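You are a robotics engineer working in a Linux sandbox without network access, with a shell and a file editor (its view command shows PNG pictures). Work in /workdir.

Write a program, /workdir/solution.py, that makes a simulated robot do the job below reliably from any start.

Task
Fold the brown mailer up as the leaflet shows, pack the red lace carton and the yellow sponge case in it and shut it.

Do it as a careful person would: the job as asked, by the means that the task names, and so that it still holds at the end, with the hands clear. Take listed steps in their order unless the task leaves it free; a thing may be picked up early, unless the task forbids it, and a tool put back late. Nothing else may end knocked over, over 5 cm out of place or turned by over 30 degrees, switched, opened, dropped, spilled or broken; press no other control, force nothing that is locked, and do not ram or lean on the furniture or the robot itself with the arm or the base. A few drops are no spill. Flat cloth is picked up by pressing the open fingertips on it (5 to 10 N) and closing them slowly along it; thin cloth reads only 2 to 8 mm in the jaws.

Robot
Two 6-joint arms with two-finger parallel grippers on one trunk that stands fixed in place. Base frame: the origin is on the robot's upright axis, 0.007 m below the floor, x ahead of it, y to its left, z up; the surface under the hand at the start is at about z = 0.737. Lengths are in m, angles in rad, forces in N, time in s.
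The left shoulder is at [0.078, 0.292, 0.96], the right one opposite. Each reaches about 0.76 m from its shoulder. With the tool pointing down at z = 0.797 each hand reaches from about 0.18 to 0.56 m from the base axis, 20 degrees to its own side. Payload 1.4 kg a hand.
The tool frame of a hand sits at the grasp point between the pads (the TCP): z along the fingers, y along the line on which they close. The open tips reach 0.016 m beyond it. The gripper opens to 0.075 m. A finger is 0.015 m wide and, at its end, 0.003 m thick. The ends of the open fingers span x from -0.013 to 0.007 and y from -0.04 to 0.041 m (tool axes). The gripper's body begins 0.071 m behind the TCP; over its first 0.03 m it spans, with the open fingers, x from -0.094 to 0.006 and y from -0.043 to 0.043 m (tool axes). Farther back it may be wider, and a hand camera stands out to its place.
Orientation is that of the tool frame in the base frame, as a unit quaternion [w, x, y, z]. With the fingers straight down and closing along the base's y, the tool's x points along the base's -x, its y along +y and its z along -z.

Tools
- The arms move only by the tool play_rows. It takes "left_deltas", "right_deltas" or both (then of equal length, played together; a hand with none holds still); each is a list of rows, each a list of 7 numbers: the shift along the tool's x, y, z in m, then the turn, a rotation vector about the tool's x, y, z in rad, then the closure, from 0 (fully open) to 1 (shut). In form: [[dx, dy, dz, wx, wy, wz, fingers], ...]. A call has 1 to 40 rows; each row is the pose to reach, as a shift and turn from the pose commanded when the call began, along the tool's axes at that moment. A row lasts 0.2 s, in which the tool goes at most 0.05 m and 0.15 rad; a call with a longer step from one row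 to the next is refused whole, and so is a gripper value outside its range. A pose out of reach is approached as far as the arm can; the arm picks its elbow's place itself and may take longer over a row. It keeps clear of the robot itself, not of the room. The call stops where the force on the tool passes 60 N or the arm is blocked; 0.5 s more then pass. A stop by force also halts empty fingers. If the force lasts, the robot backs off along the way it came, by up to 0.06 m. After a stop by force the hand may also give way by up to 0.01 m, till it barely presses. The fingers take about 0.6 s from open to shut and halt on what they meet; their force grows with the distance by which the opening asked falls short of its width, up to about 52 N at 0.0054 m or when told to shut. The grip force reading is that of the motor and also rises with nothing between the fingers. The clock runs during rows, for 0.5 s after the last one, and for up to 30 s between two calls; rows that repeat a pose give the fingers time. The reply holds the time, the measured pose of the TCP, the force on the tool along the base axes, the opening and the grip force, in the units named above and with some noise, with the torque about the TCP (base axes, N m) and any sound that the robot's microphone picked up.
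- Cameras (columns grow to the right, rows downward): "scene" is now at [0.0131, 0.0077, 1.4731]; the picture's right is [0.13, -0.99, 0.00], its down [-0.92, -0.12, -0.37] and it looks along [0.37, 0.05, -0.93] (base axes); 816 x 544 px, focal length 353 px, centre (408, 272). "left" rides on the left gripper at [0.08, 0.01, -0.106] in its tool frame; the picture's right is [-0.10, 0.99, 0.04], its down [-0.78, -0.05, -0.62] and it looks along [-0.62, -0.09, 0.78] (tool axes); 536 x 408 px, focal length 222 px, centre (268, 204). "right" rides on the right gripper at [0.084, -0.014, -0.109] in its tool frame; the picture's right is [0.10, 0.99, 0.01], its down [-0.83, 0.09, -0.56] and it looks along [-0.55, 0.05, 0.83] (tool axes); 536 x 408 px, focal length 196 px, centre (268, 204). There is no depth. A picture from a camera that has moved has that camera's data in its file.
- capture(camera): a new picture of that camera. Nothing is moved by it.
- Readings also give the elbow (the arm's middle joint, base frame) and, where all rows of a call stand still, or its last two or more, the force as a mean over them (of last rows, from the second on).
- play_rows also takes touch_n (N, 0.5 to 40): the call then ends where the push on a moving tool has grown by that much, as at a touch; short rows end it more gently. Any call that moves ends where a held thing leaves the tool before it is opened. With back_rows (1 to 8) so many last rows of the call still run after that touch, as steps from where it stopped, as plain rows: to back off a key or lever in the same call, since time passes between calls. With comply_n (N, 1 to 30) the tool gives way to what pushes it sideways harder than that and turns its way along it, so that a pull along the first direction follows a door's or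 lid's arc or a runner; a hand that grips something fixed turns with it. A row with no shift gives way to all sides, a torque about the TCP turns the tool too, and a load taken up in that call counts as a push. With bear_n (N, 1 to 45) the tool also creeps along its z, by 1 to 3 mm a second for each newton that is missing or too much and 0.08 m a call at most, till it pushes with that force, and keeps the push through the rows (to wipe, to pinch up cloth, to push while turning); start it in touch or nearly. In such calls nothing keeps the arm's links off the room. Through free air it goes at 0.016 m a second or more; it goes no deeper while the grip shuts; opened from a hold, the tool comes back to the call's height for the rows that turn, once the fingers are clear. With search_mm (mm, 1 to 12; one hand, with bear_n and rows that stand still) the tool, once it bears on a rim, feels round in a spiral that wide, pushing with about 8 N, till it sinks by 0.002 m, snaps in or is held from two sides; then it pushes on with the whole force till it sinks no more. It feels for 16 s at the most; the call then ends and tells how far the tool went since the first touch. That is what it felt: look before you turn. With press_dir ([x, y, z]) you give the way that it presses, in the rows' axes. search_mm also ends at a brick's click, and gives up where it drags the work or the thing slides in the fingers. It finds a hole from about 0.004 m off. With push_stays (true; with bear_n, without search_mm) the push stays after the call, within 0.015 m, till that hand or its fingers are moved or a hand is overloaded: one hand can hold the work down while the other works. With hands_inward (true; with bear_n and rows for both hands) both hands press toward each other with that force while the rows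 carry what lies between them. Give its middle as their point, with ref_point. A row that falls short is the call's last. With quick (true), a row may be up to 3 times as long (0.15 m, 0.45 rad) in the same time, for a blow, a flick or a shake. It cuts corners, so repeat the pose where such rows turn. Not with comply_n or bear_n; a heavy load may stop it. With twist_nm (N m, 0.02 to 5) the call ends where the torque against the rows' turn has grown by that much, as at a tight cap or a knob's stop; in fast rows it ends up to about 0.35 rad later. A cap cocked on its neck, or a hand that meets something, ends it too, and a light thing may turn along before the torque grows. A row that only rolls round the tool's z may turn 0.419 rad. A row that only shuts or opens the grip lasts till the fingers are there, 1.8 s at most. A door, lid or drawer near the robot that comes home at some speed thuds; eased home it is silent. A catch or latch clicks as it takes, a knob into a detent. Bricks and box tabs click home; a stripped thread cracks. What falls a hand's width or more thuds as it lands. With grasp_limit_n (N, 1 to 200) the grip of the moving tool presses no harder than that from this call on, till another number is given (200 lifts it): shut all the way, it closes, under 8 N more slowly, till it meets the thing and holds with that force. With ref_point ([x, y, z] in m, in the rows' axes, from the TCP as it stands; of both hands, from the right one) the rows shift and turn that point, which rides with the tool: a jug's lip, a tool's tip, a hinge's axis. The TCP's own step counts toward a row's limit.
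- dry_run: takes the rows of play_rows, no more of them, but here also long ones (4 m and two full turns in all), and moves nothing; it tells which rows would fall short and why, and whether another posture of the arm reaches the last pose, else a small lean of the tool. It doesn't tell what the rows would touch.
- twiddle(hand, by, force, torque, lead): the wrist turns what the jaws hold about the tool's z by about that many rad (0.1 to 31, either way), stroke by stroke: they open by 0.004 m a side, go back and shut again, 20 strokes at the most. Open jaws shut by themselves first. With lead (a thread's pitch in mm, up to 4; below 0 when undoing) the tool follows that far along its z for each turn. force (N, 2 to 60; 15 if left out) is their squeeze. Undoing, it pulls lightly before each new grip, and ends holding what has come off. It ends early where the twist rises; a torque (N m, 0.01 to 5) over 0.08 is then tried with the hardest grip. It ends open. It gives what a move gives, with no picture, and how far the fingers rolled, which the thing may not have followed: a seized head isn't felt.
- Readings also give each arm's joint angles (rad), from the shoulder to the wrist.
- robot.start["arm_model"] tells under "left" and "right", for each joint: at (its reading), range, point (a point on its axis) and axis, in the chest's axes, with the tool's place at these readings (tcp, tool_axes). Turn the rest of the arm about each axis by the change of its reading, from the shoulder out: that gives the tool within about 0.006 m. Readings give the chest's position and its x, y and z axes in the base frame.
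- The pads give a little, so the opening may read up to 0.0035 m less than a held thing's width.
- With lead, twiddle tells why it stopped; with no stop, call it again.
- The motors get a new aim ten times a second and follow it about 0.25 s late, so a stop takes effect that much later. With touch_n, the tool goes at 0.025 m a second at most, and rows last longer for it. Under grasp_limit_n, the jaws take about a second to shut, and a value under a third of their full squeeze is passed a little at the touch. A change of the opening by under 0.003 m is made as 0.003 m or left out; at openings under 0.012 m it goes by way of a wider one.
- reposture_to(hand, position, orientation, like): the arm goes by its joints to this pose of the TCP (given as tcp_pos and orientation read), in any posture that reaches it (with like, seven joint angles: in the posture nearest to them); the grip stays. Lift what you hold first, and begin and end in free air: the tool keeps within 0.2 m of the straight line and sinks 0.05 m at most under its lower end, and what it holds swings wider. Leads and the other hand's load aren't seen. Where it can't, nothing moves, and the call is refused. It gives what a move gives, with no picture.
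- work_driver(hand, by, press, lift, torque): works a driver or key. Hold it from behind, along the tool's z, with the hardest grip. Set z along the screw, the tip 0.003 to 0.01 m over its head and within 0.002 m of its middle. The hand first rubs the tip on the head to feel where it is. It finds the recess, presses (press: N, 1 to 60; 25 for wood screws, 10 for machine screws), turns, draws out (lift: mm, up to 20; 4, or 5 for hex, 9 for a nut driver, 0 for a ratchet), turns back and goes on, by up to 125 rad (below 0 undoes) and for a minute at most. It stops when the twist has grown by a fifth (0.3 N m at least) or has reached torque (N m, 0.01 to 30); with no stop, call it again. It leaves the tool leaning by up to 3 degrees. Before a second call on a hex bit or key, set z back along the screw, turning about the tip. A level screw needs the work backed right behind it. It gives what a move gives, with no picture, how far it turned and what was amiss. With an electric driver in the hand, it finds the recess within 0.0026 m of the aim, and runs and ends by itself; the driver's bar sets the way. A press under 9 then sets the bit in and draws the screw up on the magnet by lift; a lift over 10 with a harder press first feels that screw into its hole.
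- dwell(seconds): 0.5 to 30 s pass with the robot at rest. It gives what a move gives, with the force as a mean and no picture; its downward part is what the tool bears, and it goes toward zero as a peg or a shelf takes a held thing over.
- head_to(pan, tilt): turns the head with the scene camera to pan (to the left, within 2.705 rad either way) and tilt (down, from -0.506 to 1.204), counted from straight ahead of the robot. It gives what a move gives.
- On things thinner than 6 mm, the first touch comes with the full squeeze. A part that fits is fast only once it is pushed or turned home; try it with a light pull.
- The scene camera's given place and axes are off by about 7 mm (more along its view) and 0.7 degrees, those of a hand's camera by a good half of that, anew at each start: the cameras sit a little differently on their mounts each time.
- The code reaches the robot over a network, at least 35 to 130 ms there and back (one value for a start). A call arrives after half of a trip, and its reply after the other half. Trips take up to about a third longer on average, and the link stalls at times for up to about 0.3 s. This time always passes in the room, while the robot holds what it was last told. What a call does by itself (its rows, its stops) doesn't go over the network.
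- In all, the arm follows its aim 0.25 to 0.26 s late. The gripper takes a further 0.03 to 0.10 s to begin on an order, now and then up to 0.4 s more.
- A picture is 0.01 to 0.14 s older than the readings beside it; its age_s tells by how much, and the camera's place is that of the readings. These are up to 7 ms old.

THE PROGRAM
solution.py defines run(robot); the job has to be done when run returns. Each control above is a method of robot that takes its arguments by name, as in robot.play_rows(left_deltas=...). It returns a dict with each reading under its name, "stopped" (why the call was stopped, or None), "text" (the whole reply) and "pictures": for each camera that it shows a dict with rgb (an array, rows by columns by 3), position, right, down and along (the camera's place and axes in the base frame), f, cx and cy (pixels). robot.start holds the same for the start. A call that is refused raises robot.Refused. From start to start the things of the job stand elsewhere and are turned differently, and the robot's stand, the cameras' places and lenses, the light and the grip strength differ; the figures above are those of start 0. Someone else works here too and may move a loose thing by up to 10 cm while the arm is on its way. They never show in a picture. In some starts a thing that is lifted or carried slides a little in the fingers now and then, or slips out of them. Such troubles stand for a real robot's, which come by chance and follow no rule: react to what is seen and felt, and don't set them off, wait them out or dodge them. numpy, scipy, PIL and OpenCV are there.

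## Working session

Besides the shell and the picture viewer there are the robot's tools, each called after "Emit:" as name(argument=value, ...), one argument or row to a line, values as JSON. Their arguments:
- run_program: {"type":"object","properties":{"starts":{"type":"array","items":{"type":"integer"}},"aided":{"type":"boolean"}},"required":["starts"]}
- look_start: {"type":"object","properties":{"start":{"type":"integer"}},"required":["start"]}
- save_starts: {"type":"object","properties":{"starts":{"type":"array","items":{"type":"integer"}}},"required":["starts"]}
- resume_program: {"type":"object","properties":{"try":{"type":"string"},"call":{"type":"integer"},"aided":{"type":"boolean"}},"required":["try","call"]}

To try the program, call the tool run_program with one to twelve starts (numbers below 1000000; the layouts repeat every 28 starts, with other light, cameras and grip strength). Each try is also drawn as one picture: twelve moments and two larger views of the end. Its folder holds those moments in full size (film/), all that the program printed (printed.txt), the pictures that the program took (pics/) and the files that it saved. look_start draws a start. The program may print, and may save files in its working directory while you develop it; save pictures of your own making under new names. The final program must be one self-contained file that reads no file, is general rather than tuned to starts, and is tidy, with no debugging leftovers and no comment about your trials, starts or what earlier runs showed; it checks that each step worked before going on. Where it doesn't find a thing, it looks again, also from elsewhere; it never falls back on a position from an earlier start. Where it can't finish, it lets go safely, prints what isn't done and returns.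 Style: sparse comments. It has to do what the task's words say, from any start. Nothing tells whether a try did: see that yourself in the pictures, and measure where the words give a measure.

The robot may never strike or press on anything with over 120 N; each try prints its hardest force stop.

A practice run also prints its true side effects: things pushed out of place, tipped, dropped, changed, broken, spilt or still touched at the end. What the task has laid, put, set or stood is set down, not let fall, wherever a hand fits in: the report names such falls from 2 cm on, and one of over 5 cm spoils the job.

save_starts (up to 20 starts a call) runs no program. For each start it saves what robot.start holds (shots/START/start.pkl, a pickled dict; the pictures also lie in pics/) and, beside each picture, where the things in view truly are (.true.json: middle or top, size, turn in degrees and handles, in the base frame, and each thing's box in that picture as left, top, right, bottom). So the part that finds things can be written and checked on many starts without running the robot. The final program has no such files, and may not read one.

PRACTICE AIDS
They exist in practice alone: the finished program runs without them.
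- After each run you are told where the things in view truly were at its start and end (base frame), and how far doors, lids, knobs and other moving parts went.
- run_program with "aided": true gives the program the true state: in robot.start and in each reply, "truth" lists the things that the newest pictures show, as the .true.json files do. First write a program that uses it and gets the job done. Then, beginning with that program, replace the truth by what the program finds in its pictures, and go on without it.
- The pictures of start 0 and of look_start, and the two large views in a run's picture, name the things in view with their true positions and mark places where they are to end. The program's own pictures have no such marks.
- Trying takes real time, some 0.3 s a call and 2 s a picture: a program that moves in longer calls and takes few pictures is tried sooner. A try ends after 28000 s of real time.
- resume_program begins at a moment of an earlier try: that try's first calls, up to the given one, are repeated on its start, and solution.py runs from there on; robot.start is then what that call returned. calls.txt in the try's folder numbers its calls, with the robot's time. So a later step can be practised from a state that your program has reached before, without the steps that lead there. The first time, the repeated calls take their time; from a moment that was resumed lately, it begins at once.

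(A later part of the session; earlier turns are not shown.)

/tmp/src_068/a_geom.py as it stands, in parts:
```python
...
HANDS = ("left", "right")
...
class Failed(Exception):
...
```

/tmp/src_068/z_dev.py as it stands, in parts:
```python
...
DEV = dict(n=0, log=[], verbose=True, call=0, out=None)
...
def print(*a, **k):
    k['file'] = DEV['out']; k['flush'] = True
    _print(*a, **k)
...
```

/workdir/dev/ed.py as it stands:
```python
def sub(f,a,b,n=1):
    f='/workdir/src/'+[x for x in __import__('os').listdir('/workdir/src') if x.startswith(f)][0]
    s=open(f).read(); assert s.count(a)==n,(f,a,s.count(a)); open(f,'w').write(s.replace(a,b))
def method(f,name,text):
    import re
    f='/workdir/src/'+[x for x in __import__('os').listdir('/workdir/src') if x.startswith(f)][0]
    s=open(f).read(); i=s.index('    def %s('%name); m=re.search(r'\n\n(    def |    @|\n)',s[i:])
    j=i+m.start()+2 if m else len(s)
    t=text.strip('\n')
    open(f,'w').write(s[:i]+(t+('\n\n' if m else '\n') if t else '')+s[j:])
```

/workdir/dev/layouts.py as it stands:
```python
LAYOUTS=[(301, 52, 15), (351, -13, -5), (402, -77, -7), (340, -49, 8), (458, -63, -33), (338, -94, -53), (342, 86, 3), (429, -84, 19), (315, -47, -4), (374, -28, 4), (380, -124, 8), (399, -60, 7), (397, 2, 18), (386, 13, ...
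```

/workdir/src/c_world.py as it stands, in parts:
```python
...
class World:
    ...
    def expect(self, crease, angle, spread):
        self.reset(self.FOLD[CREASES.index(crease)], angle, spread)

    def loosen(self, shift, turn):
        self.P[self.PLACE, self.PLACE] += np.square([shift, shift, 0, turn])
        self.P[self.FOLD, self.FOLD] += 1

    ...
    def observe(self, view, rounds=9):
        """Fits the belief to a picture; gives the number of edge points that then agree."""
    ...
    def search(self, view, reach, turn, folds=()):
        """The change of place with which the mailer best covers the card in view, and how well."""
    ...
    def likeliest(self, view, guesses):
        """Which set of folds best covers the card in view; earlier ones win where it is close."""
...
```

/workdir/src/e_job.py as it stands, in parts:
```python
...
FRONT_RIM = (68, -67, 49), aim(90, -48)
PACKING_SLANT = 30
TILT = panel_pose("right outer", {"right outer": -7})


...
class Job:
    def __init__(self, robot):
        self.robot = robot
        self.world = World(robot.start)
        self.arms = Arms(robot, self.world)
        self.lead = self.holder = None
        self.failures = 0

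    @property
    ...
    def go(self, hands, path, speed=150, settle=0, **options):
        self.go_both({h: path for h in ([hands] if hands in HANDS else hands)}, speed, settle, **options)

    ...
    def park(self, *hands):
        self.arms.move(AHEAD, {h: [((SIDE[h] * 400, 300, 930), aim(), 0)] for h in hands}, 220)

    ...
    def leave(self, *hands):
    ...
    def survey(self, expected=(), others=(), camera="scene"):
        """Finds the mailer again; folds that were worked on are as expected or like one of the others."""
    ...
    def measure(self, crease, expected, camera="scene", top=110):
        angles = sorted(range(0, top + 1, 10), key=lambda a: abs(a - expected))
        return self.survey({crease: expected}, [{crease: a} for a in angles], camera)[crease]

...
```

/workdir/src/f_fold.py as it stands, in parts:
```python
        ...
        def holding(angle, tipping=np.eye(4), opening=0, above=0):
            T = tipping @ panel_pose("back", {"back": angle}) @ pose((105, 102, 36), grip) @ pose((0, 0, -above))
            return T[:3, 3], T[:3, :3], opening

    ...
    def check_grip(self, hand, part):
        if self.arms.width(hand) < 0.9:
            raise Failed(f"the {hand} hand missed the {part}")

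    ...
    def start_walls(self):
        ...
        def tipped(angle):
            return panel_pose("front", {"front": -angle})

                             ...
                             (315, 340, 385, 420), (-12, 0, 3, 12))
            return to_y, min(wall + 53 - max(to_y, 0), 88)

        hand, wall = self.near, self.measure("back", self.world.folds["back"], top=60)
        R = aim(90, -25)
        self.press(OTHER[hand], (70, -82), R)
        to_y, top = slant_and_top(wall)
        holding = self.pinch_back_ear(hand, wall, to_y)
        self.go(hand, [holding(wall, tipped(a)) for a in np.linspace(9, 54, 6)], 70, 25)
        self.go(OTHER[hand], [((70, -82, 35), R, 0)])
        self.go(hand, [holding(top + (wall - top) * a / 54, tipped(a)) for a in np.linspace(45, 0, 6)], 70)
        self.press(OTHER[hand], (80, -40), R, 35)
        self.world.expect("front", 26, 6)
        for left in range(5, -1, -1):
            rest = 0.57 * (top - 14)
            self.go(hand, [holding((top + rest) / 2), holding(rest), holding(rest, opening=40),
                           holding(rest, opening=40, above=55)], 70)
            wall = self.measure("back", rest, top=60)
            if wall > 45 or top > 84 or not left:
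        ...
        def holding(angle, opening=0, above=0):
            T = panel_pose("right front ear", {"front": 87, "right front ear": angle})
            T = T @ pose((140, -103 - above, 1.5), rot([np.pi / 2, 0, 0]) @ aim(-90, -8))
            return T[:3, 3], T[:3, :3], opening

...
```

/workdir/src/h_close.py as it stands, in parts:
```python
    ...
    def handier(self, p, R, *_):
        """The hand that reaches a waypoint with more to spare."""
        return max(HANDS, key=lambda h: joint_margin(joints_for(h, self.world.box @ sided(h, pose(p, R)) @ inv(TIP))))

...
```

```bash
cd /workdir && cat src/g_pack.py src/h_close.py; cat dev/x.py dev/build.sh
```

```text
    def find_item(self, item):
        table = pose((400, 0, self.world.box[2, 3]))
        for spot in ((320, 205, 960), (470, 330, 930), (250, 330, 950)):
            self.arms.move(AHEAD, {h: [(np.multiply(spot, (s, 1, 1)), aim(0, 0, 15), 0)] for h, s in SIDE.items()}, 220)
            for camera in ("scene", *HANDS):
                place = self.world.find_item(self.view(camera), item, table, 600)
                if place is not None:
                    return place
        raise Failed(f"the {item} is nowhere in view")

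    def is_packed(self, item, place):
        corners = [(x * ITEMS[item][0] / 2, y * ITEMS[item][1] / 2, 0) for x in (-1, 1) for y in (-1, 1)]
        return (abs(apply(inv(self.world.box) @ place, corners) - (0, 10, 0))[:, :2] < (88, 72)).all()

    def carry(self, hand, stations, speed=150, settle=0, **options):
        path = [(T[:3, 3] + (0, 0, up), T[:3, :3], opening) for T, up, opening in stations]
        self.arms.move(np.eye(4), {hand: path}, speed, settle, **options)

    def pick(self, hand, item, place, misses):
        """Lifts the item and gives the fingers' slant. They close to a set width, since a carton may be soft."""
        self.carry(hand, [(pose(place[:3, 3], self.arms.target(hand)[:3, :3]), 160, MAX_OPENING)], 200)
        for _ in range(3):
            self.carry(hand, [(best_grasp(hand, place, self.world.box)[1], 80, MAX_OPENING)], 200, 2)
            seen = self.world.find_item(self.view(hand), item, place, 130)
            if seen is None and not misses:
                return None
            was, place = place, place if seen is None else seen
            if np.linalg.norm(between(was, place)[:3]) < 25:
                break
        slant, grasp = best_grasp(hand, place, self.world.box)
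        width = ITEMS[item][0] - 1.7 - 0.3 * misses if self.world.item_width > 36 else ITEMS[item][2] - 2
        self.carry(hand, [(grasp, 40, MAX_OPENING), (grasp, 0, MAX_OPENING)], 100)
        self.carry(hand, [(grasp, 0, width)], settle=4)
        self.carry(hand, [(grasp, 15, width)], 100)
        return slant

    def set_down(self, hand, item, path, R):
        """Carries the item along the path, as long as it stays in the fingers, and lets go."""
        width = self.arms.opening[hand]
        for p in path:
            self.arms.slipped = False
            self.go(hand, [(p, R, width)], 120 if p[2] > 15 else 40)
            if self.arms.slipped and p[2] > 18:
                if self.world.find_item(self.view(hand), item, pose(self.arms.tip(hand)[:3, 3] - (0, 0, 8)), 20) is None:
                    break
        self.go(hand, [(p, R, width + 14)], settle=2)
        self.go(hand, [((p[0], p[1] - 15, 100), R, width + 14)], 100)

    def pack(self, item):
        place, misses = np.eye(4), 0
        for _ in range(7):
            was, place = place, self.find_item(item)
            misses = min(misses + 1, 3) if np.linalg.norm(between(was, place)[:3]) < 20 else 0
            self.survey()
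            print('item', item, (inv(self.world.box) @ place)[:2, 3], self.world.item_width)  # DEV
            if self.is_packed(item, place):
                return
            hand = "right" if (inv(self.world.box) @ place)[0, 3] > 0 else "left"
            slant = self.pick(hand, item, place, misses)
            print('item width', self.world.item_width)  # DEV
            x, y, _ = self.tip(hand)[:3, 3]
            if slant == PACKING_SLANT:
                back = 66 - ITEMS[item][1] / 2
                over = [(x, y, 85)] if x < 200 else [(190, -10, 25), (160, -10, 85)]
                down = [(40, 0, 85), (40, 5, 55), (40, 5, 18), (40, back, 15), (40, back, 9)]
                self.set_down(hand, item, over + down, aim(0, 0, slant))
            elif slant is not None:
                self.set_down(hand, item, [(250, 0, 25), (250, 0, 7)], aim(0, 0, slant))
            self.leave(*HANDS)
        raise Failed(f"the {item} could not be put in")

    def pinch(self, hand, p, R, opening=36, approach=60):
        p = np.array(p, float)
        self.go(hand, [(p - approach * R[:, 2], R, opening), (p, R, opening)], 120)
        self.go(hand, [(p, R, 0)], settle=2)
        self.check_grip(hand, "card")

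    def release(self, hand, opening=36, retreat=60):
        T = self.tip(hand)
        p, R = T[:3, 3], T[:3, :3]
        self.go(hand, [(p, R, self.arms.opening[hand]), (p, R, opening), (p, R, opening), (p - retreat * R[:, 2], R, opening)], 100)

    def crease_wing(self, hand, top):
        def finger(angle, radius=45, push=4, gap=1.5):
            R = rot([0, 0, -np.radians(min(angle, 90))]) @ aim(90, -40)
            R = lean(np.interp(angle, (30, 90, 145), (0, 15, 20))) @ R
            normal = np.array([sind(angle), cosd(angle), 0])
            point = (97, 68, 150) + radius * np.array([cosd(angle), -sind(angle), 0]) + gap * normal
            return touching(point, normal, R), R, 0, -push * normal

        self.go(hand, [finger(0, 110, 0, 22), finger(0, 45, 0, 22)])
        self.go(hand, [finger(a) for a in np.linspace(10, 90, 6)], 50)
        self.go(hand, [finger(a) for a in np.linspace(100, top, 5)], 50, 25)
        self.go(hand, [finger(a, push=0) for a in (120, 95, 70)] + [finger(60, 90, 0, 30)], 80)

    def fold_wing(self, hand):
        wing = hand + " wing"
        self.survey()
        for top in (156, 166, 174):
            self.go(HANDS, [HIGH])
            self.pinch(OTHER[hand], (64, 69, 180), aim(90, -52), approach=75)
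            self.crease_wing(hand, top)
            self.release(OTHER[hand], retreat=75)
            self.go(HANDS, [((200, -30, 170), aim(90, -45), 0)])
            if self.measure(wing, 88) > 83:
                return
        raise Failed(f"the {wing} springs back too far")

    def handier(self, p, R, *_):
        """The hand that reaches a waypoint with more to spare."""
        return max(HANDS, key=lambda h: joint_margin(joints_for(h, self.world.box @ sided(h, pose(p, R)) @ inv(TIP))))

    def fold_tuck(self):
        def holding(lid, tuck):
            T = panel_pose("tuck", {"back": 89, "lid": lid, "tuck": tuck})
            T = T @ pose((60, 288, 1.5), rot([-np.pi / 2, 0, 0]) @ aim(90, -42))
            return T[:3, 3], T[:3, :3], 0

        tuck, lid = self.measure("tuck", self.world.folds["tuck"], top=60), self.world.folds["lid"]
        hand = self.handier(*holding(-29, 105))
        if tuck > 35:
            return
        self.go(hand, [((170, 0, 230), aim(90, -45), 36), ((130, 50, 230), aim(90, -45), 36)])
        self.pinch(OTHER[hand], *FRONT_RIM)
        self.pinch(hand, *holding(lid, tuck)[:2], approach=50)
        self.go(hand, [holding(-0.28 * a, a) for a in np.linspace(tuck + 15, 105, 7)], 60, 5)
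        self.go(hand, [holding(-10, 75), holding(10, 55)], 60)
        self.release(hand, retreat=50)
        self.release(OTHER[hand], retreat=90)
        self.go_both({hand: [((170, -20, 240), aim(90, -45), 36), SIDE_VIEW], OTHER[hand]: [SIDE_VIEW]})
        if self.measure("tuck", 52, top=60) < 35:
            raise Failed("the tuck took no set")

    def see_lid(self, hand, lid, tuck):
        """The angles of the lowered lid and its tuck, as a hand's camera sees them from the side."""
        self.go(hand, [SIDE_VIEW])
        others = [{"lid": a, "tuck": t} for a in range(90, 9, -10) for t in (95, 55, 40, 70)]
        folds = self.survey({"lid": lid, "tuck": tuck}, others, hand)
        return folds["lid"], folds["tuck"]

    def tuck_in(self, lid, tuck):
        """One pad bends the tuck and takes it down behind the front wall, where the other finger takes the lid over."""
        def fingers(panel, point, lid, finger, opening=60, to_y=17, tuck=0):
            R = rot([np.radians(to_y), 0, 0]) @ aim(90, -35)
            point = apply(panel_pose(panel, {"back": 90, "lid": lid, "tuck": tuck}), point)
            return point + (0, slid, 0) - finger * opening / 2 * R[:, 1] - 4 * R[:, 0], R, opening

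        def bending(lid, tuck, gap=0):
            return fingers("tuck", (15, 298, -gap), lid, 1, tuck=tuck)

        def lowering(angle):
            return bending(angle, tuck + np.interp(angle - lid, (0, 15, 60), (0, 7, 15)))

        def closing(lid, push=6, gap=0, opening=MAX_OPENING):
            return (*fingers("lid", (15, 197.5, -gap), lid, -1, opening, np.interp(lid, (80, 87), (6, -6))),
                    (0, 0, -push), (0, -SIDE[hand] * opening / 2, 0))

        def stop(x, y, z=45):
            R = lean(58) @ aim(90, 0, -15)
            return (x, y, z) - 3 * R[:, 1] + 3.5 * R[:, 0], R, 0

        back, aside, slid = self.handier(*stop(-10, 81)), ((160, 60, 170), aim(90, -45), 0), 0
        hand = OTHER[back]
        p, R, opening = bending(lid, tuck, 25)
        self.go(hand, [(p + (130, 0, 20), R, opening), (p, R, opening)])
        if lid < 12:
            self.pinch(back, *FRONT_RIM)
            self.go(hand, [lowering(lid), lowering(16)], 40)
            self.release(back, retreat=90)
            self.go(back, [SIDE_VIEW])
        self.go(hand, [lowering(a) for a in np.linspace(max(lid, 16), 58, 6)], 50)
        self.go(back, [aside, stop(40, 85, 100), stop(-10, 81), stop(-20, 68)], 100)
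        bend = 115 + 4 * self.failures
        for angle, bent in [(59, 80), (58, 92), (57, 104), *[(57, bend)] * 3, (64, bend), (67, bend - 2), (70, bend - 6)]:
            self.insist({back: stop(-20, 64), hand: bending(angle, bent)})
            slid = self.tip(back)[1, 3] - 68
            if self.arms.force(hand)[2] > 17:
                raise Failed("the tuck stands on the front wall")
        self.go_both({back: [stop(-20, 66)], hand: [closing(77, opening=68)]}, 30)
        self.go_both({back: [stop(-10, 81)], hand: [closing(80)]}, 30)
        self.go(back, [stop(40, 85, 100), aside], 100)
        if self.see_lid(back, 76, 98)[1] < 80:
            raise Failed("the tuck is not inside the front wall")
        self.go(hand, [closing(a, 9) for a in (83, 87, 90)], 30, 5)
        self.go(hand, [closing(90, 0, 40), SIDE_VIEW], 80)

    def shut_lid(self):
        hand, R = self.near, aim(90, -35)
        self.go(HANDS, [SIDE_VIEW])
        lid, tuck = self.measure("lid", self.world.folds["lid"], top=60), 52
        if lid > 12:
            lid, tuck = self.see_lid(hand, lid, tuck)
        if tuck < 80:
            self.tuck_in(lid, tuck)
            self.survey({"lid": 88, "tuck": 92})
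            if self.see_lid(hand, 84, 95)[0] < 72:
                raise Failed("the tuck came out again")
        self.go(hand, [((15, -45, 115), R, 0)])
        self.go(hand, [((15, -45, 66), R, 0), ((15, -45, 64), R, 0, (0, 0, -10))], 40, 20)
        height = self.tip(hand)[2, 3]
        self.go(hand, [((15, -45, 115), R, 0), SIDE_VIEW], 100)
        self.survey({"lid": 90, "tuck": 90})
        if height > 69 or self.see_lid(hand, 85, 94)[0] < 82:
            raise Failed("the lid does not stay shut")
def body(j,first=0,last=99):
    for k,(name,f,*a) in list(enumerate(j.steps()))[first:last+1]:
        print('==',k,name,'after call',DEV['call']); DEV['step']=k
        if not j.attempt(f,*a): print('GAVE UP'); return
    j.park(*HANDS); j.view('scene'); print('DONE')
def run(robot): dev_run(robot, None, body)
#!/bin/bash
# usage: build.sh exp.py
cd /workdir && cat src/a_geom.py src/b_model.py src/c_world.py src/d_motion.py src/e_job.py src/[f-y]_*.py src/z_dev.py dev/$1 > solution.py && python3 -m py_compile solution.py
```

```bash
cd /workdir && cat src/z_dev.py | head -110; cat dev/geo.py | head -40; cat dev/lg
```

```text
import pickle, time, os
np.set_printoptions(precision=1, suppress=True, linewidth=200)
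DEV = dict(n=0, log=[], verbose=True, call=0, out=None)
_print = print
def print(*a, **k):
    k['file'] = DEV['out']; k['flush'] = True
    _print(*a, **k)
class Counted:
    def __init__(s, r): s.r = r; s.start = r.start; s.Refused = r.Refused
    def __getattr__(s, n):
        def f(**k):
            out = getattr(s.r, n)(**k); DEV['call'] += 1
            return out
        return f
def dev_played(arms, rows):
    r = arms.reply
    DEV['log'].append(('play', DEV['call'], {k: v for k, v in r.items() if k != 'pictures'}, dict(arms.command), dict(arms.opening), arms.world.x.copy(), arms.world.P.copy()))
    extra = [l for l in r['text'].split('\n') if not l.startswith(('left_', 'right_', 'left joints', 'right joints', 'chest', 'head', 'time_s', 'stops so far'))]
    B = inv(arms.world.box)
    s = '#%d t%.0f' % (DEV['call'], r['time_s'])
    for h in HANDS:
        p = (B @ arms.tip(h))[:3, 3]; e = p - (B @ arms.target(h))[:3, 3]
        if h in rows or np.linalg.norm(e - DEV.get('e' + h, e)) > 1.5:
            DEV['e' + h] = e
            s += ' | %s %s e%s F%s w%.0f' % (h[0].upper() if h in rows else h[0], p.round(0).astype(int).tolist(), e.round(0).astype(int).tolist(), (B[:3, :3] @ r[h + '_contact_force']).round(0).astype(int).tolist(), arms.width(h))
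    f = dev_names(r.get('truth', [])); was = DEV.setdefault('f', {})
    ch = {k: f[k] for k in CREASES if k in f and abs(f[k] - was.get(k, 0)) > 0.9}; was.update(ch)
    for t in r.get('truth', []):
        if t['name'] == 'brown mailer':
            m = (t['centre'], t['yaw'], t['tilt'])
            if m != DEV.get('m'): s += ' BOX%s %s %s' % m
            DEV['m'] = m
    if DEV['verbose'] or extra: print(s.replace(', ', ','), dev_short(ch), *extra)
def dev_names(truth):
    return {t['name'].replace('brown mailer ', '').replace(' wall', '').replace('lid wing', 'wing').replace(' flap', ''): t['now'] for t in truth if 'now' in t}
def dev_draw(world, view, im=None, k=1):
    im = view.rgb.copy() if im is None else im
    C = world.camera(view)[0]
    poses = world.box @ panel_poses(world.folds)
    pts = np.einsum('nij,nj->ni', poses[EDGE_PANEL, :3, :3], EDGE_POINT) + poses[EDGE_PANEL, :3, 3]
    vis = first_hit(poses, C[:3, 3], pts)[0] > np.linalg.norm(pts - C[:3, 3], axis=1) - 4
    uv = view.project(C, pts[vis])
    for u in uv[view.shows(uv)]: cv2.circle(im, tuple(np.round((u + .5) * k - .5).astype(int)), 0 if k == 1 else 1, (0, 255, 255), -1)
    return im
def dev_seen(world, view, uv, agree):
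    DEV['n'] += 1
    im = dev_draw(world, view)
    for u, a in zip(uv, agree): cv2.circle(im, tuple(np.round(u).astype(int)), 1, (255, 0, 255) if a else (255, 0, 0), -1)
    cv2.imwrite('seen_%02d.jpg' % DEV['n'], im[..., ::-1])
    print('  seen', DEV['n'], view.camera, agree.sum(), 'of', len(uv), world.x[world.PLACE], dev_short({k: v for k, v in world.folds.items() if abs(v) > 1}))
def dev_short(f):
    return ' '.join('%s=%.0f' % (k.replace('left ', 'L').replace('right ', 'R').replace('front ear', 'fe').replace('back ear', 'be'), v) for k, v in f.items())
def dev_truth(r):
    if 'truth' not in r: return
    f = {}
    for t in r['truth']:
        n = t['name'].replace('brown mailer ', '').replace(' wall', '').replace('lid wing', 'wing').replace(' flap', '')
        if 'now' in t: f[n] = t['now']
        if n == 'brown mailer': print('  TRUE', t['centre'], t['yaw'], 'tilt', t['tilt'], end=' ')
    print(dev_short({k: f[k] for k in CREASES if k in f and abs(f[k]) > 0.6})); DEV.setdefault('f', {}).update(f)
    return f
def dev_run(robot, resume, body):
    DEV['out'] = open('log.txt', 'w')
    robot = Counted(robot)
    if resume:
        run, call = resume; DEV['call'] = call
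        log = pickle.load(open('/workdir/runs/%s/log.pkl' % run, 'rb'))
        if run.startswith('006'): log = log[:1] + [(e[0], e[1] - 1, *e[2:]) for e in log[1:]]
        robot.start = log[0][3]
    job = Job(robot)
    if resume:
        job.world.mount, job.world.hues = log[0][1:3]
        e = [e for e in log if e[0] == 'play' and e[1] <= call][-1]
        job.arms.command, job.arms.opening, job.arms.reply = dict(e[3]), dict(e[4]), e[2]
        if e[2]['stopped'] or run.startswith('048'): job.arms.command = {h: tcp_reading(e[2], h) for h in HANDS}
        for e in log[1:]:
            if e[1] <= call and e[0] == 'play': DEV.setdefault('f', {}).update(dev_names(e[2].get('truth', [])))
        e = [e for e in log[1:] if e[1] <= call][-1]
        job.world.x, job.world.P = e[-2].copy(), e[-1].copy()
    DEV['log'].append(('head', job.world.mount, job.world.hues, robot.start))
    if resume: DEV['log'] += [e for e in log[1:] if e[1] <= call and e[0] == 'play']
    try:
        body(job)
    except Exception:
        import traceback; print(''.join(l for l in traceback.format_exc().splitlines(True) if not l.strip().startswith(('~', '^'))))
    pickle.dump(DEV['log'], open('log.pkl', 'wb'))
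def dev_tr(j, cam='scene'):
    v = j.view(cam); return v
def dev_f(j, cam):
    j.view(cam)
    r = DEV['log'][-1][3]
    return {t['name'].replace('brown mailer ', '').replace(' wall', '').replace('lid wing', 'wing').replace(' flap', ''): t['now'] for t in r['truth'] if 'now' in t}
def dev_dry(robot, deltas):
    r = robot.dry_run(**deltas)
    if r['text'] not in DEV.setdefault('dry', set()): print('DRY', {k: v for k, v in r.items() if k != 'truth'})
    DEV['dry'].add(r['text'])
def dev_look(j, h):
    a = j.tip(h); j.look(h); b = j.tip(h)
    print('   tip moved', between(a, b)[:3], np.degrees(between(a, b)[3:]), 'play', j.world.x[j.world.PLAY][:3], np.degrees(j.world.x[j.world.PLAY][3:]))
def dev_sync(j):
    """believe the true folds, then look"""
    j.view('scene'); f = dict(DEV['f'])
    for k in CREASES: j.world.expect(k, f.get(k, 0), 0.5)
    j.world.loosen(4, 1.5); j.look('scene')
import sys,os; sys.path.insert(0,'/workdir'); sys.path.insert(0,'/workdir/dev')
from solution import *
from builtins import print
import util
from scipy.spatial import cKDTree
def xmin(d): return -np.interp(d,[0,52,60,66,87],[11,51,68,93,93])
def parts(w):
    P={}
    for s in (1,-1):
        P['f%+d'%s]=np.array([(x,s*(w/2+y),-d) for d in np.arange(0,82,3.) for x in np.linspace(4,xmin(d),int((4-xmin(d))/3)+1) for y in np.linspace(0,3+.27*d,2+int(d/15))])
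    P['body']=np.array([(x,y,-d) for d in np.arange(81,118,6.) for x in np.linspace(6,-94,21) for y in np.linspace(-43,43,18)])
    P['wrist']=np.array([(-44+33*cosd(a),33*sind(a),-d) for d in np.arange(117,215,8.) for a in range(0,360,15)])
    P['cam']=np.array([(84+x,y,-130+z) for x in (-14,-7,0,7,14) for y in np.linspace(-25,25,9) for z in (-14,-7,0,7,14)]+[(x,0,-135) for x in range(-10,80,4)])
    return P
def dist_panel(name,T,pts):
    q=apply(inv(T),pts); o=PANELS[name][3][:,:2]; a,b=o,np.roll(o,-1,0)
    t=np.clip(((q[:,None,:2]-a)*(b-a)).sum(2)/((b-a)**2).sum(1),0,1)
    d=np.linalg.norm(q[:,None,:2]-a-t[...,None]*(b-a),axis=2).min(1)*~in_polygon(PANELS[name][3],q)
    return np.hypot(d,q[:,2]-1.5)-1.5
BOX=planar(390,0,732,-90)
def check(folds,*hands,box=None,lim=10,tag=''):
    box=BOX if box is None else box
    poses=panel_poses(folds); clouds=[]; out=tag
    for h,p,R,w in hands:
        T=sided(h,pose(p,R)); P=parts(w); W={k:apply(T,v) for k,v in P.items()}; clouds.append(np.vstack(list(W.values())))
        q=joints_for(h,box@T@inv(TIP)); out+=' %s jm%.2f'%(h[0].upper(),joint_margin(q))
        if not np.isnan(q).any():
            _,pts,ax=chain(h,q); a5=ax[4]*SIDE[h]; u=ax[3]; v5=np.cross(a5,u)
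            W['motor']=apply(inv(box),[pts[4]+d*a5+33*(cosd(a)*u+sind(a)*v5) for d in range(0,101,10) for a in range(0,360,20)]); P['motor']=0*W['motor']-180
        cx,wx=apply(box@T,(84,0,-125))[0],apply(box@T,(-44,0,-182))[0]
        if cx<205: out+=' CAM%.0f'%cx
        if wx<210: out+=' WRIST%.0f'%wx
        for k,v in W.items():
            i=v[:,2].argmin()
            if v[i,2]<lim and P[k][i,2]<-3: out+=' %s/table=%.0f'%(k,v[i,2])
            for n,Tp in zip(NAMES,poses):
                d=dist_panel(n,Tp,v); i=d.argmin()
                if d[i]<lim: out+=' %s/%s=%.0f@%.0f'%(k,dev_short({n:0})[:-2],d[i],-P[k][d<max(d[i],0)+.01,2].min())
    if len(clouds)>1: out+=' hands %.0f'%cKDTree(clouds[0]).query(clouds[1])[0].min()
    print(out)
#!/usr/bin/env python3
# lg run_dir_glob first_step [maxlines]: compact log
import sys,glob,re
d=sorted(glob.glob('/workdir/runs/'+(sys.argv[1] if sys.argv[1]!='-' else '*')))[-1]
L=open(d+'/log.txt').read().split('\n'); on=False; n=0; mx=int(sys.argv[3]) if len(sys.argv)>3 else 45
for l in L:
    if l.startswith('== %s '%sys.argv[2]) or l.startswith(sys.argv[2]+' '): on=True
    if not on or not l.strip(): continue
    if not l.startswith('#'):
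        l=re.sub(r' ?\b([LR](fe|be|outer|top|inner|wing)|front|back)=(8[3-9]|9[0-5])\b','',l)
    print(l[:210]); n+=1
    if n>=mx: break
```

```bash
cd /workdir && dev/lg runs/076_start7 5 45; ls runs/076_start7 | head -5
```

```text
calls.txt
film
film.png
log.pkl
log.txtTraceback (most recent call last):
  File "/workdir/dev/lg", line 4, in <module>
    d=sorted(glob.glob('/workdir/runs/'+(sys.argv[1] if sys.argv[1]!='-' else '*')))[-1]
      ~~~~~~~~~~~~~~~~~~~~~~~~~~~~~~~~~~~~~~~~~~~~~~~~~~~~~~~~~~~~~~~~~~~~~~~~~~~~~~^^^^
IndexError: list index out of range
```

```bash
cd /workdir && dev/lg 076_start7 5 40
```

```text
== 5 raise the back wall after call 68
  TRUE [0.401, -0.047, 0.738] -89.0 tilt 0 Rfe=1
  seen 21 scene 265 of 352 [409.1 -49.5 731.1 -88.3] tuck=-1 Louter=-1 Rwing=1
#70 t141 | L [-69,-81,13] e[1,1,1] F[0,0,3] w0 
#71 t143 | L [-74,-86,-2] e[17,8,13] F[-2,-2,30] w0 BOX[0.402,-0.048,0.738] -89.0 0 
#72 t146 | R [104,101,36] e[-1,-1,0] F[1,-3,1] w40 
#73 t148 | R [105,100,36] e[0,-1,0] F[-1,5,1] w2 Rbe=91
#74 t151 | l [-69,-83,5] e[22,11,19] F[-2,-1,15] w0 | R [103,45,131] e[-2,41,-27] F[-1,2,0] w0 BOX[0.402,-0.048,0.739] -89.0 1 front=1 Rbe=87 stopped in row 9 (right hand): the held thing left the tool; the com
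#75 t157 | L [-74,-86,-3] e[16,8,12] F[-2,-1,39] w0 | R [105,4,158] e[0,0,0] F[-2,3,-1] w0 BOX[0.402,-0.049,0.739] -89.0 1 
#76 t158 | L [-74,-83,27] e[-4,-1,-8] F[-1,-1,-1] w0 BOX[0.396,-0.042,0.738] -89.0 0 front=5
#77 t162 | R [104,73,57] e[-1,6,6] F[0,-3,4] w0 BOX[0.403,-0.043,0.738] -87.0 0 
#78 t163 | L [-86,-44,6] e[-6,-4,-6] F[1,1,3] w0 
#79 t164 | L [-90,-48,-3] e[10,5,12] F[-4,-1,38] w0 | r [105,71,55] e[0,4,4] F[-1,-2,3] w0 BOX[0.403,-0.044,0.738] -87.0 0 
#80 t168 | l [-89,-46,-3] e[11,7,12] F[-4,-1,37] w0 | R [104,67,95] e[-1,1,0] F[0,1,-3] w40 BOX[0.413,-0.041,0.738] -82.0 0 Rbe=80
  TRUE [0.413, -0.041, 0.738] -82.0 tilt 0 front=5 Lfe=1 Rfe=1 Rbe=80
  seen 22 scene 193 of 353 [419.8 -43.1 731.1 -82. ] front=16 back=1 lid=-1 tuck=-1 Lfe=1 Louter=-1 Rfe=-3 Rwing=1
#82 t170 | R [106,104,39] e[1,2,2] F[1,-5,1] w40 
#83 t172 | R [106,104,39] e[1,3,2] F[1,-4,0] w2 Rbe=90
#84 t178 | R [104,70,52] e[-1,0,2] F[0,4,-1] w2 BOX[0.412,-0.041,0.738] -82.0 0 back=41
#85 t181 | R [103,68,95] e[-2,2,1] F[-1,5,-2] w40 BOX[0.413,-0.041,0.738] -82.0 0 back=16 Rbe=87
  TRUE [0.413, -0.041, 0.738] -82.0 tilt 0 front=5 back=16 Lfe=1
  seen 23 scene 192 of 358 [420.1 -43.3 731.1 -82. ] front=13 back=17 tuck=-1 Lfe=1 Rfe=-3 Rwing=1
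#87 t183 | R [107,90,48] e[2,0,3] F[0,0,2] w40 
#88 t185 | R [106,89,45] e[1,-1,0] F[-1,3,1] w2 Rbe=90
#89 t191 | l [-88,-48,-3] e[12,6,12] F[-3,-2,36] w0 | R [105,50,47] e[0,-3,-2] F[1,2,0] w2 BOX[0.411,-0.042,0.738] -83.0 0 back=60
#90 t194 | R [105,67,100] e[0,2,-1] F[0,4,-2] w40 BOX[0.412,-0.042,0.738] -83.0 0 back=26 Rbe=87
  TRUE [0.412, -0.042, 0.738] -83.0 tilt 0 front=5 back=26 Lfe=1
  seen 24 scene 164 of 341 [419.4 -44.3 731.1 -82.5] front=12 back=27 lid=-1 tuck=-2 Lfe=1 Rfe=-3
#92 t197 | R [106,85,49] e[1,2,0] F[-1,9,0] w40 
#93 t198 | R [105,84,48] e[0,2,0] F[1,-4,0] w2 Rbe=90
#94 t204 | R [104,44,45] e[-1,1,0] F[0,1,2] w2 BOX[0.411,-0.043,0.738] -83.0 0 back=72
#95 t207 | R [105,64,102] e[0,0,-2] F[1,-3,-2] w40 BOX[0.412,-0.043,0.738] -83.0 0 back=32 Rbe=87
  TRUE [0.412, -0.043, 0.738] -83.0 tilt 0 front=5 back=32 Lfe=1
  seen 25 scene 155 of 354 [419.6 -44.9 731.1 -82.5] front=11 back=34 lid=-1 tuck=-2 Lfe=1 Rfe=-3
#97 t210 | R [104,78,52] e[-1,1,2] F[1,-7,2] w40 
#98 t211 | R [104,78,51] e[-1,1,1] F[0,2,2] w2 Rbe=91
#99 t217 | R [105,37,43] e[0,-1,1] F[1,0,1] w2 BOX[0.411,-0.043,0.738] -83.0 0 back=79 Rbe=89
#100 t220 | R [106,64,104] e[1,1,0] F[-2,8,-2] w40 BOX[0.413,-0.043,0.738] -82.0 0 back=37 Rbe=87
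  TRUE [0.413, -0.043, 0.738] -82.0 tilt 0 front=5 back=37 Lfe=1
  seen 26 scene 157 of 357 [421.  -45.3 731.2 -82. ] front=10 back=39 lid=-1 tuck=-2 Lfe=1 Rfe=-3 Router=-1
```

View /workdir/runs/076_start7/seen_27.jpg

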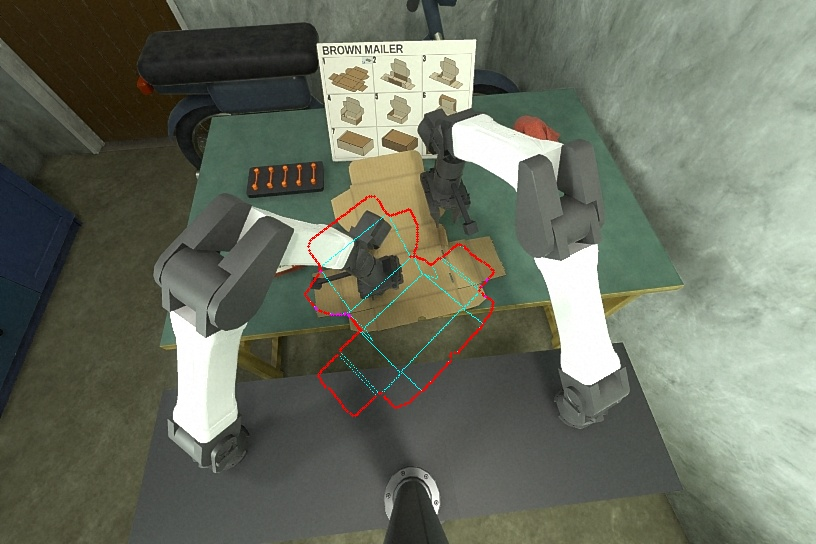

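```bash
cd /workdir && cp -r src /tmp/src_076 && cd dev && python3 - <<'E'
from ed import *
method('e','survey','''    def survey(self, expected=(), others=(), camera="scene", reach=120):
        """Finds the mailer again; folds that were worked on are as expected or like one of the others."""
        world, view = self.world, self.view(camera)
        guesses, changes = [dict(expected, **folds) for folds in [{}, *others]], {(0, 0, 0, 0)}
        world.loosen(5, 2)
        if camera == "scene":
            for folds in (expected, world.likeliest(view, guesses)):
                change = world.search(view, reach, reach // 4, folds)[1]
                changes.add(tuple(change * (abs(change) > [8, 8, 1, 4]).any()))
        fits = [(FEW_EDGES, world.x, world.P)]
        for change in changes:
            world.x, world.P = map(np.copy, fits[0][1:])
            world.x[world.PLACE] += change
            if any(change): print('  MOVED?', np.array(change))  # DEV
            for name, angle in world.likeliest(view, guesses).items():
                world.expect(name, angle, 6)
            fits.append((world.observe(view), world.x, world.P))
        count, world.x, world.P = max(fits, key=lambda fit: fit[0])
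        DEV['log'][-1] += [self.world.x.copy(), self.world.P.copy()]  # DEV
        self.lost = count == FEW_EDGES
        if self.lost:
            raise Failed("the mailer is not seen where it should be")
        return world.folds
''')
method('e','look','')
sub('e','PACKING_SLANT = 30\n','PACKING_SLANT = 30\nFEW_EDGES = 24\n')
sub('e','        self.failures = 0\n','        self.failures, self.lost = 0, False\n')
sub('f','''        self.go(hand, [holding(wall, tipped(a)) for a in np.linspace(9, 54, 6)], 70, 25)
''','''        self.go(hand, [holding(wall, tipped(a)) for a in np.linspace(9, 54, 6)], 70, 25)
        self.check_grip(hand, "back ear")
''')
sub('f','''                self.leave(*HANDS)
                return
''','''                self.leave(*HANDS)
                if self.lost:
                    self.park(*HANDS)
                    self.survey(reach=240)
                    self.leave(*HANDS)
                return
''')
sub('f','''raise Failed(f"the {hand} hand missed the {part}")''','''raise Failed(f"the {hand} hand does not hold the {part}")''')
sub('h','''        tuck, lid = self.measure("tuck", self.world.folds["tuck"], top=60), self.world.folds["lid"]
        hand = self.handier(*holding(-29, 105))
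        if tuck > 35:
''','''        def see_tuck(*angles):
            guesses = [{"tuck": tuck, "lid": self.world.folds["lid"] + off} for tuck in angles for off in (0, -5, 5)]
            folds = self.survey(guesses[0], guesses[1:])
            return folds["lid"], folds["tuck"]

        hand, (lid, tuck) = self.handier(*holding(-29, 105)), see_tuck(0, 15, 30, 52)
        if tuck > 30:
''')
sub('h','''60, 5)
        self.go(hand, [holding(-10, 75)''','''60, 5)
        self.check_grip(hand, "tuck")
        self.go(hand, [holding(-10, 75)''')
sub('h','''        if self.measure("tuck", 52, top=60) < 35:''','''        if see_tuck(52, 30, 15, 0)[1] < 25:''')
sub('h','[0] < 82','[0] < 76')
E
cd .. ; dev/build.sh x.py; cat dev/sum; python3 dev/layouts.py 2>/dev/null | head -30
```

```text
#!/usr/bin/env python3
# sum [run] [tail]: one line a start, and the end of those that failed
import sys,glob,re
run=sys.argv[1] if len(sys.argv)>1 and sys.argv[1]!='-' else sorted(glob.glob('/workdir/runs/*'))[-1].split('/')[-1][:3]
n=int(sys.argv[2]) if len(sys.argv)>2 else 6
for d in sorted(glob.glob('/workdir/runs/%s_*'%run),key=lambda d:int(d.split('start')[-1])):
    try: L=open(d+'/log.txt').read().split('\n')
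    except OSError: continue
    st=[l for l in L if l.startswith('==')]
    print('#####',d.split('/')[-1],'DONE' if 'DONE' in L else st[-1:] ,' '.join(re.sub(r'\s+',' ',l) for l in L if re.match(r'goal|held|  MOVED',l))[:400])
    for i,l in enumerate(L):
        if l.startswith(('Traceback','RETRY')):
            for x in L[max(i-n,0):i]: print(x[:330])
            if l.startswith('RETRY'): print(l[:300])
            else: print('  ',' > '.join(re.findall(r', in (\w+)','\n'.join(L[i:]))[2:]),[x for x in L[i:] if x.strip()][-1][:200])Traceback (most recent call last):
  File "<stdin>", line 33, in <module>
  File "/workdir/dev/ed.py", line 3, in sub
    s=open(f).read(); assert s.count(a)==n,(f,a,s.count(a)); open(f,'w').write(s.replace(a,b))
                             ^^^^^^^^^^^^^
AssertionError: ('/workdir/src/f_fold.py', '                self.leave(*HANDS)\n                return\n', 0)
```

```bash
cd /workdir/dev && python3 - <<'E'
from ed import *
sub('i','''                self.leave(*HANDS)
                return
''','''                self.leave(*HANDS)
                if self.lost:
                    self.park(*HANDS)
                    self.survey(reach=240)
                    self.leave(*HANDS)
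                return
''')
sub('f','''raise Failed(f"the {hand} hand missed the {part}")''','''raise Failed(f"the {hand} hand does not hold the {part}")''')
sub('h','''        tuck, lid = self.measure("tuck", self.world.folds["tuck"], top=60), self.world.folds["lid"]
        hand = self.handier(*holding(-29, 105))
        if tuck > 35:
''','''        def see_tuck(*angles):
            guesses = [{"tuck": tuck, "lid": self.world.folds["lid"] + off} for tuck in angles for off in (0, -5, 5)]
            folds = self.survey(guesses[0], guesses[1:])
            return folds["lid"], folds["tuck"]

        hand, (lid, tuck) = self.handier(*holding(-29, 105)), see_tuck(0, 15, 30, 52)
        if tuck > 30:
''')
sub('h','''60, 5)
        self.go(hand, [holding(-10, 75)''','''60, 5)
        self.check_grip(hand, "tuck")
        self.go(hand, [holding(-10, 75)''')
sub('h','''        if self.measure("tuck", 52, top=60) < 35:''','''        if see_tuck(52, 30, 15, 0)[1] < 25:''')
sub('h','[0] < 82','[0] < 76')
E
cd .. ; sed -i "s/r'goal|held|  MOVED'/r'held'/" dev/sum; dev/build.sh x.py; grep -c "lost" solution.py
```

```text
4
```

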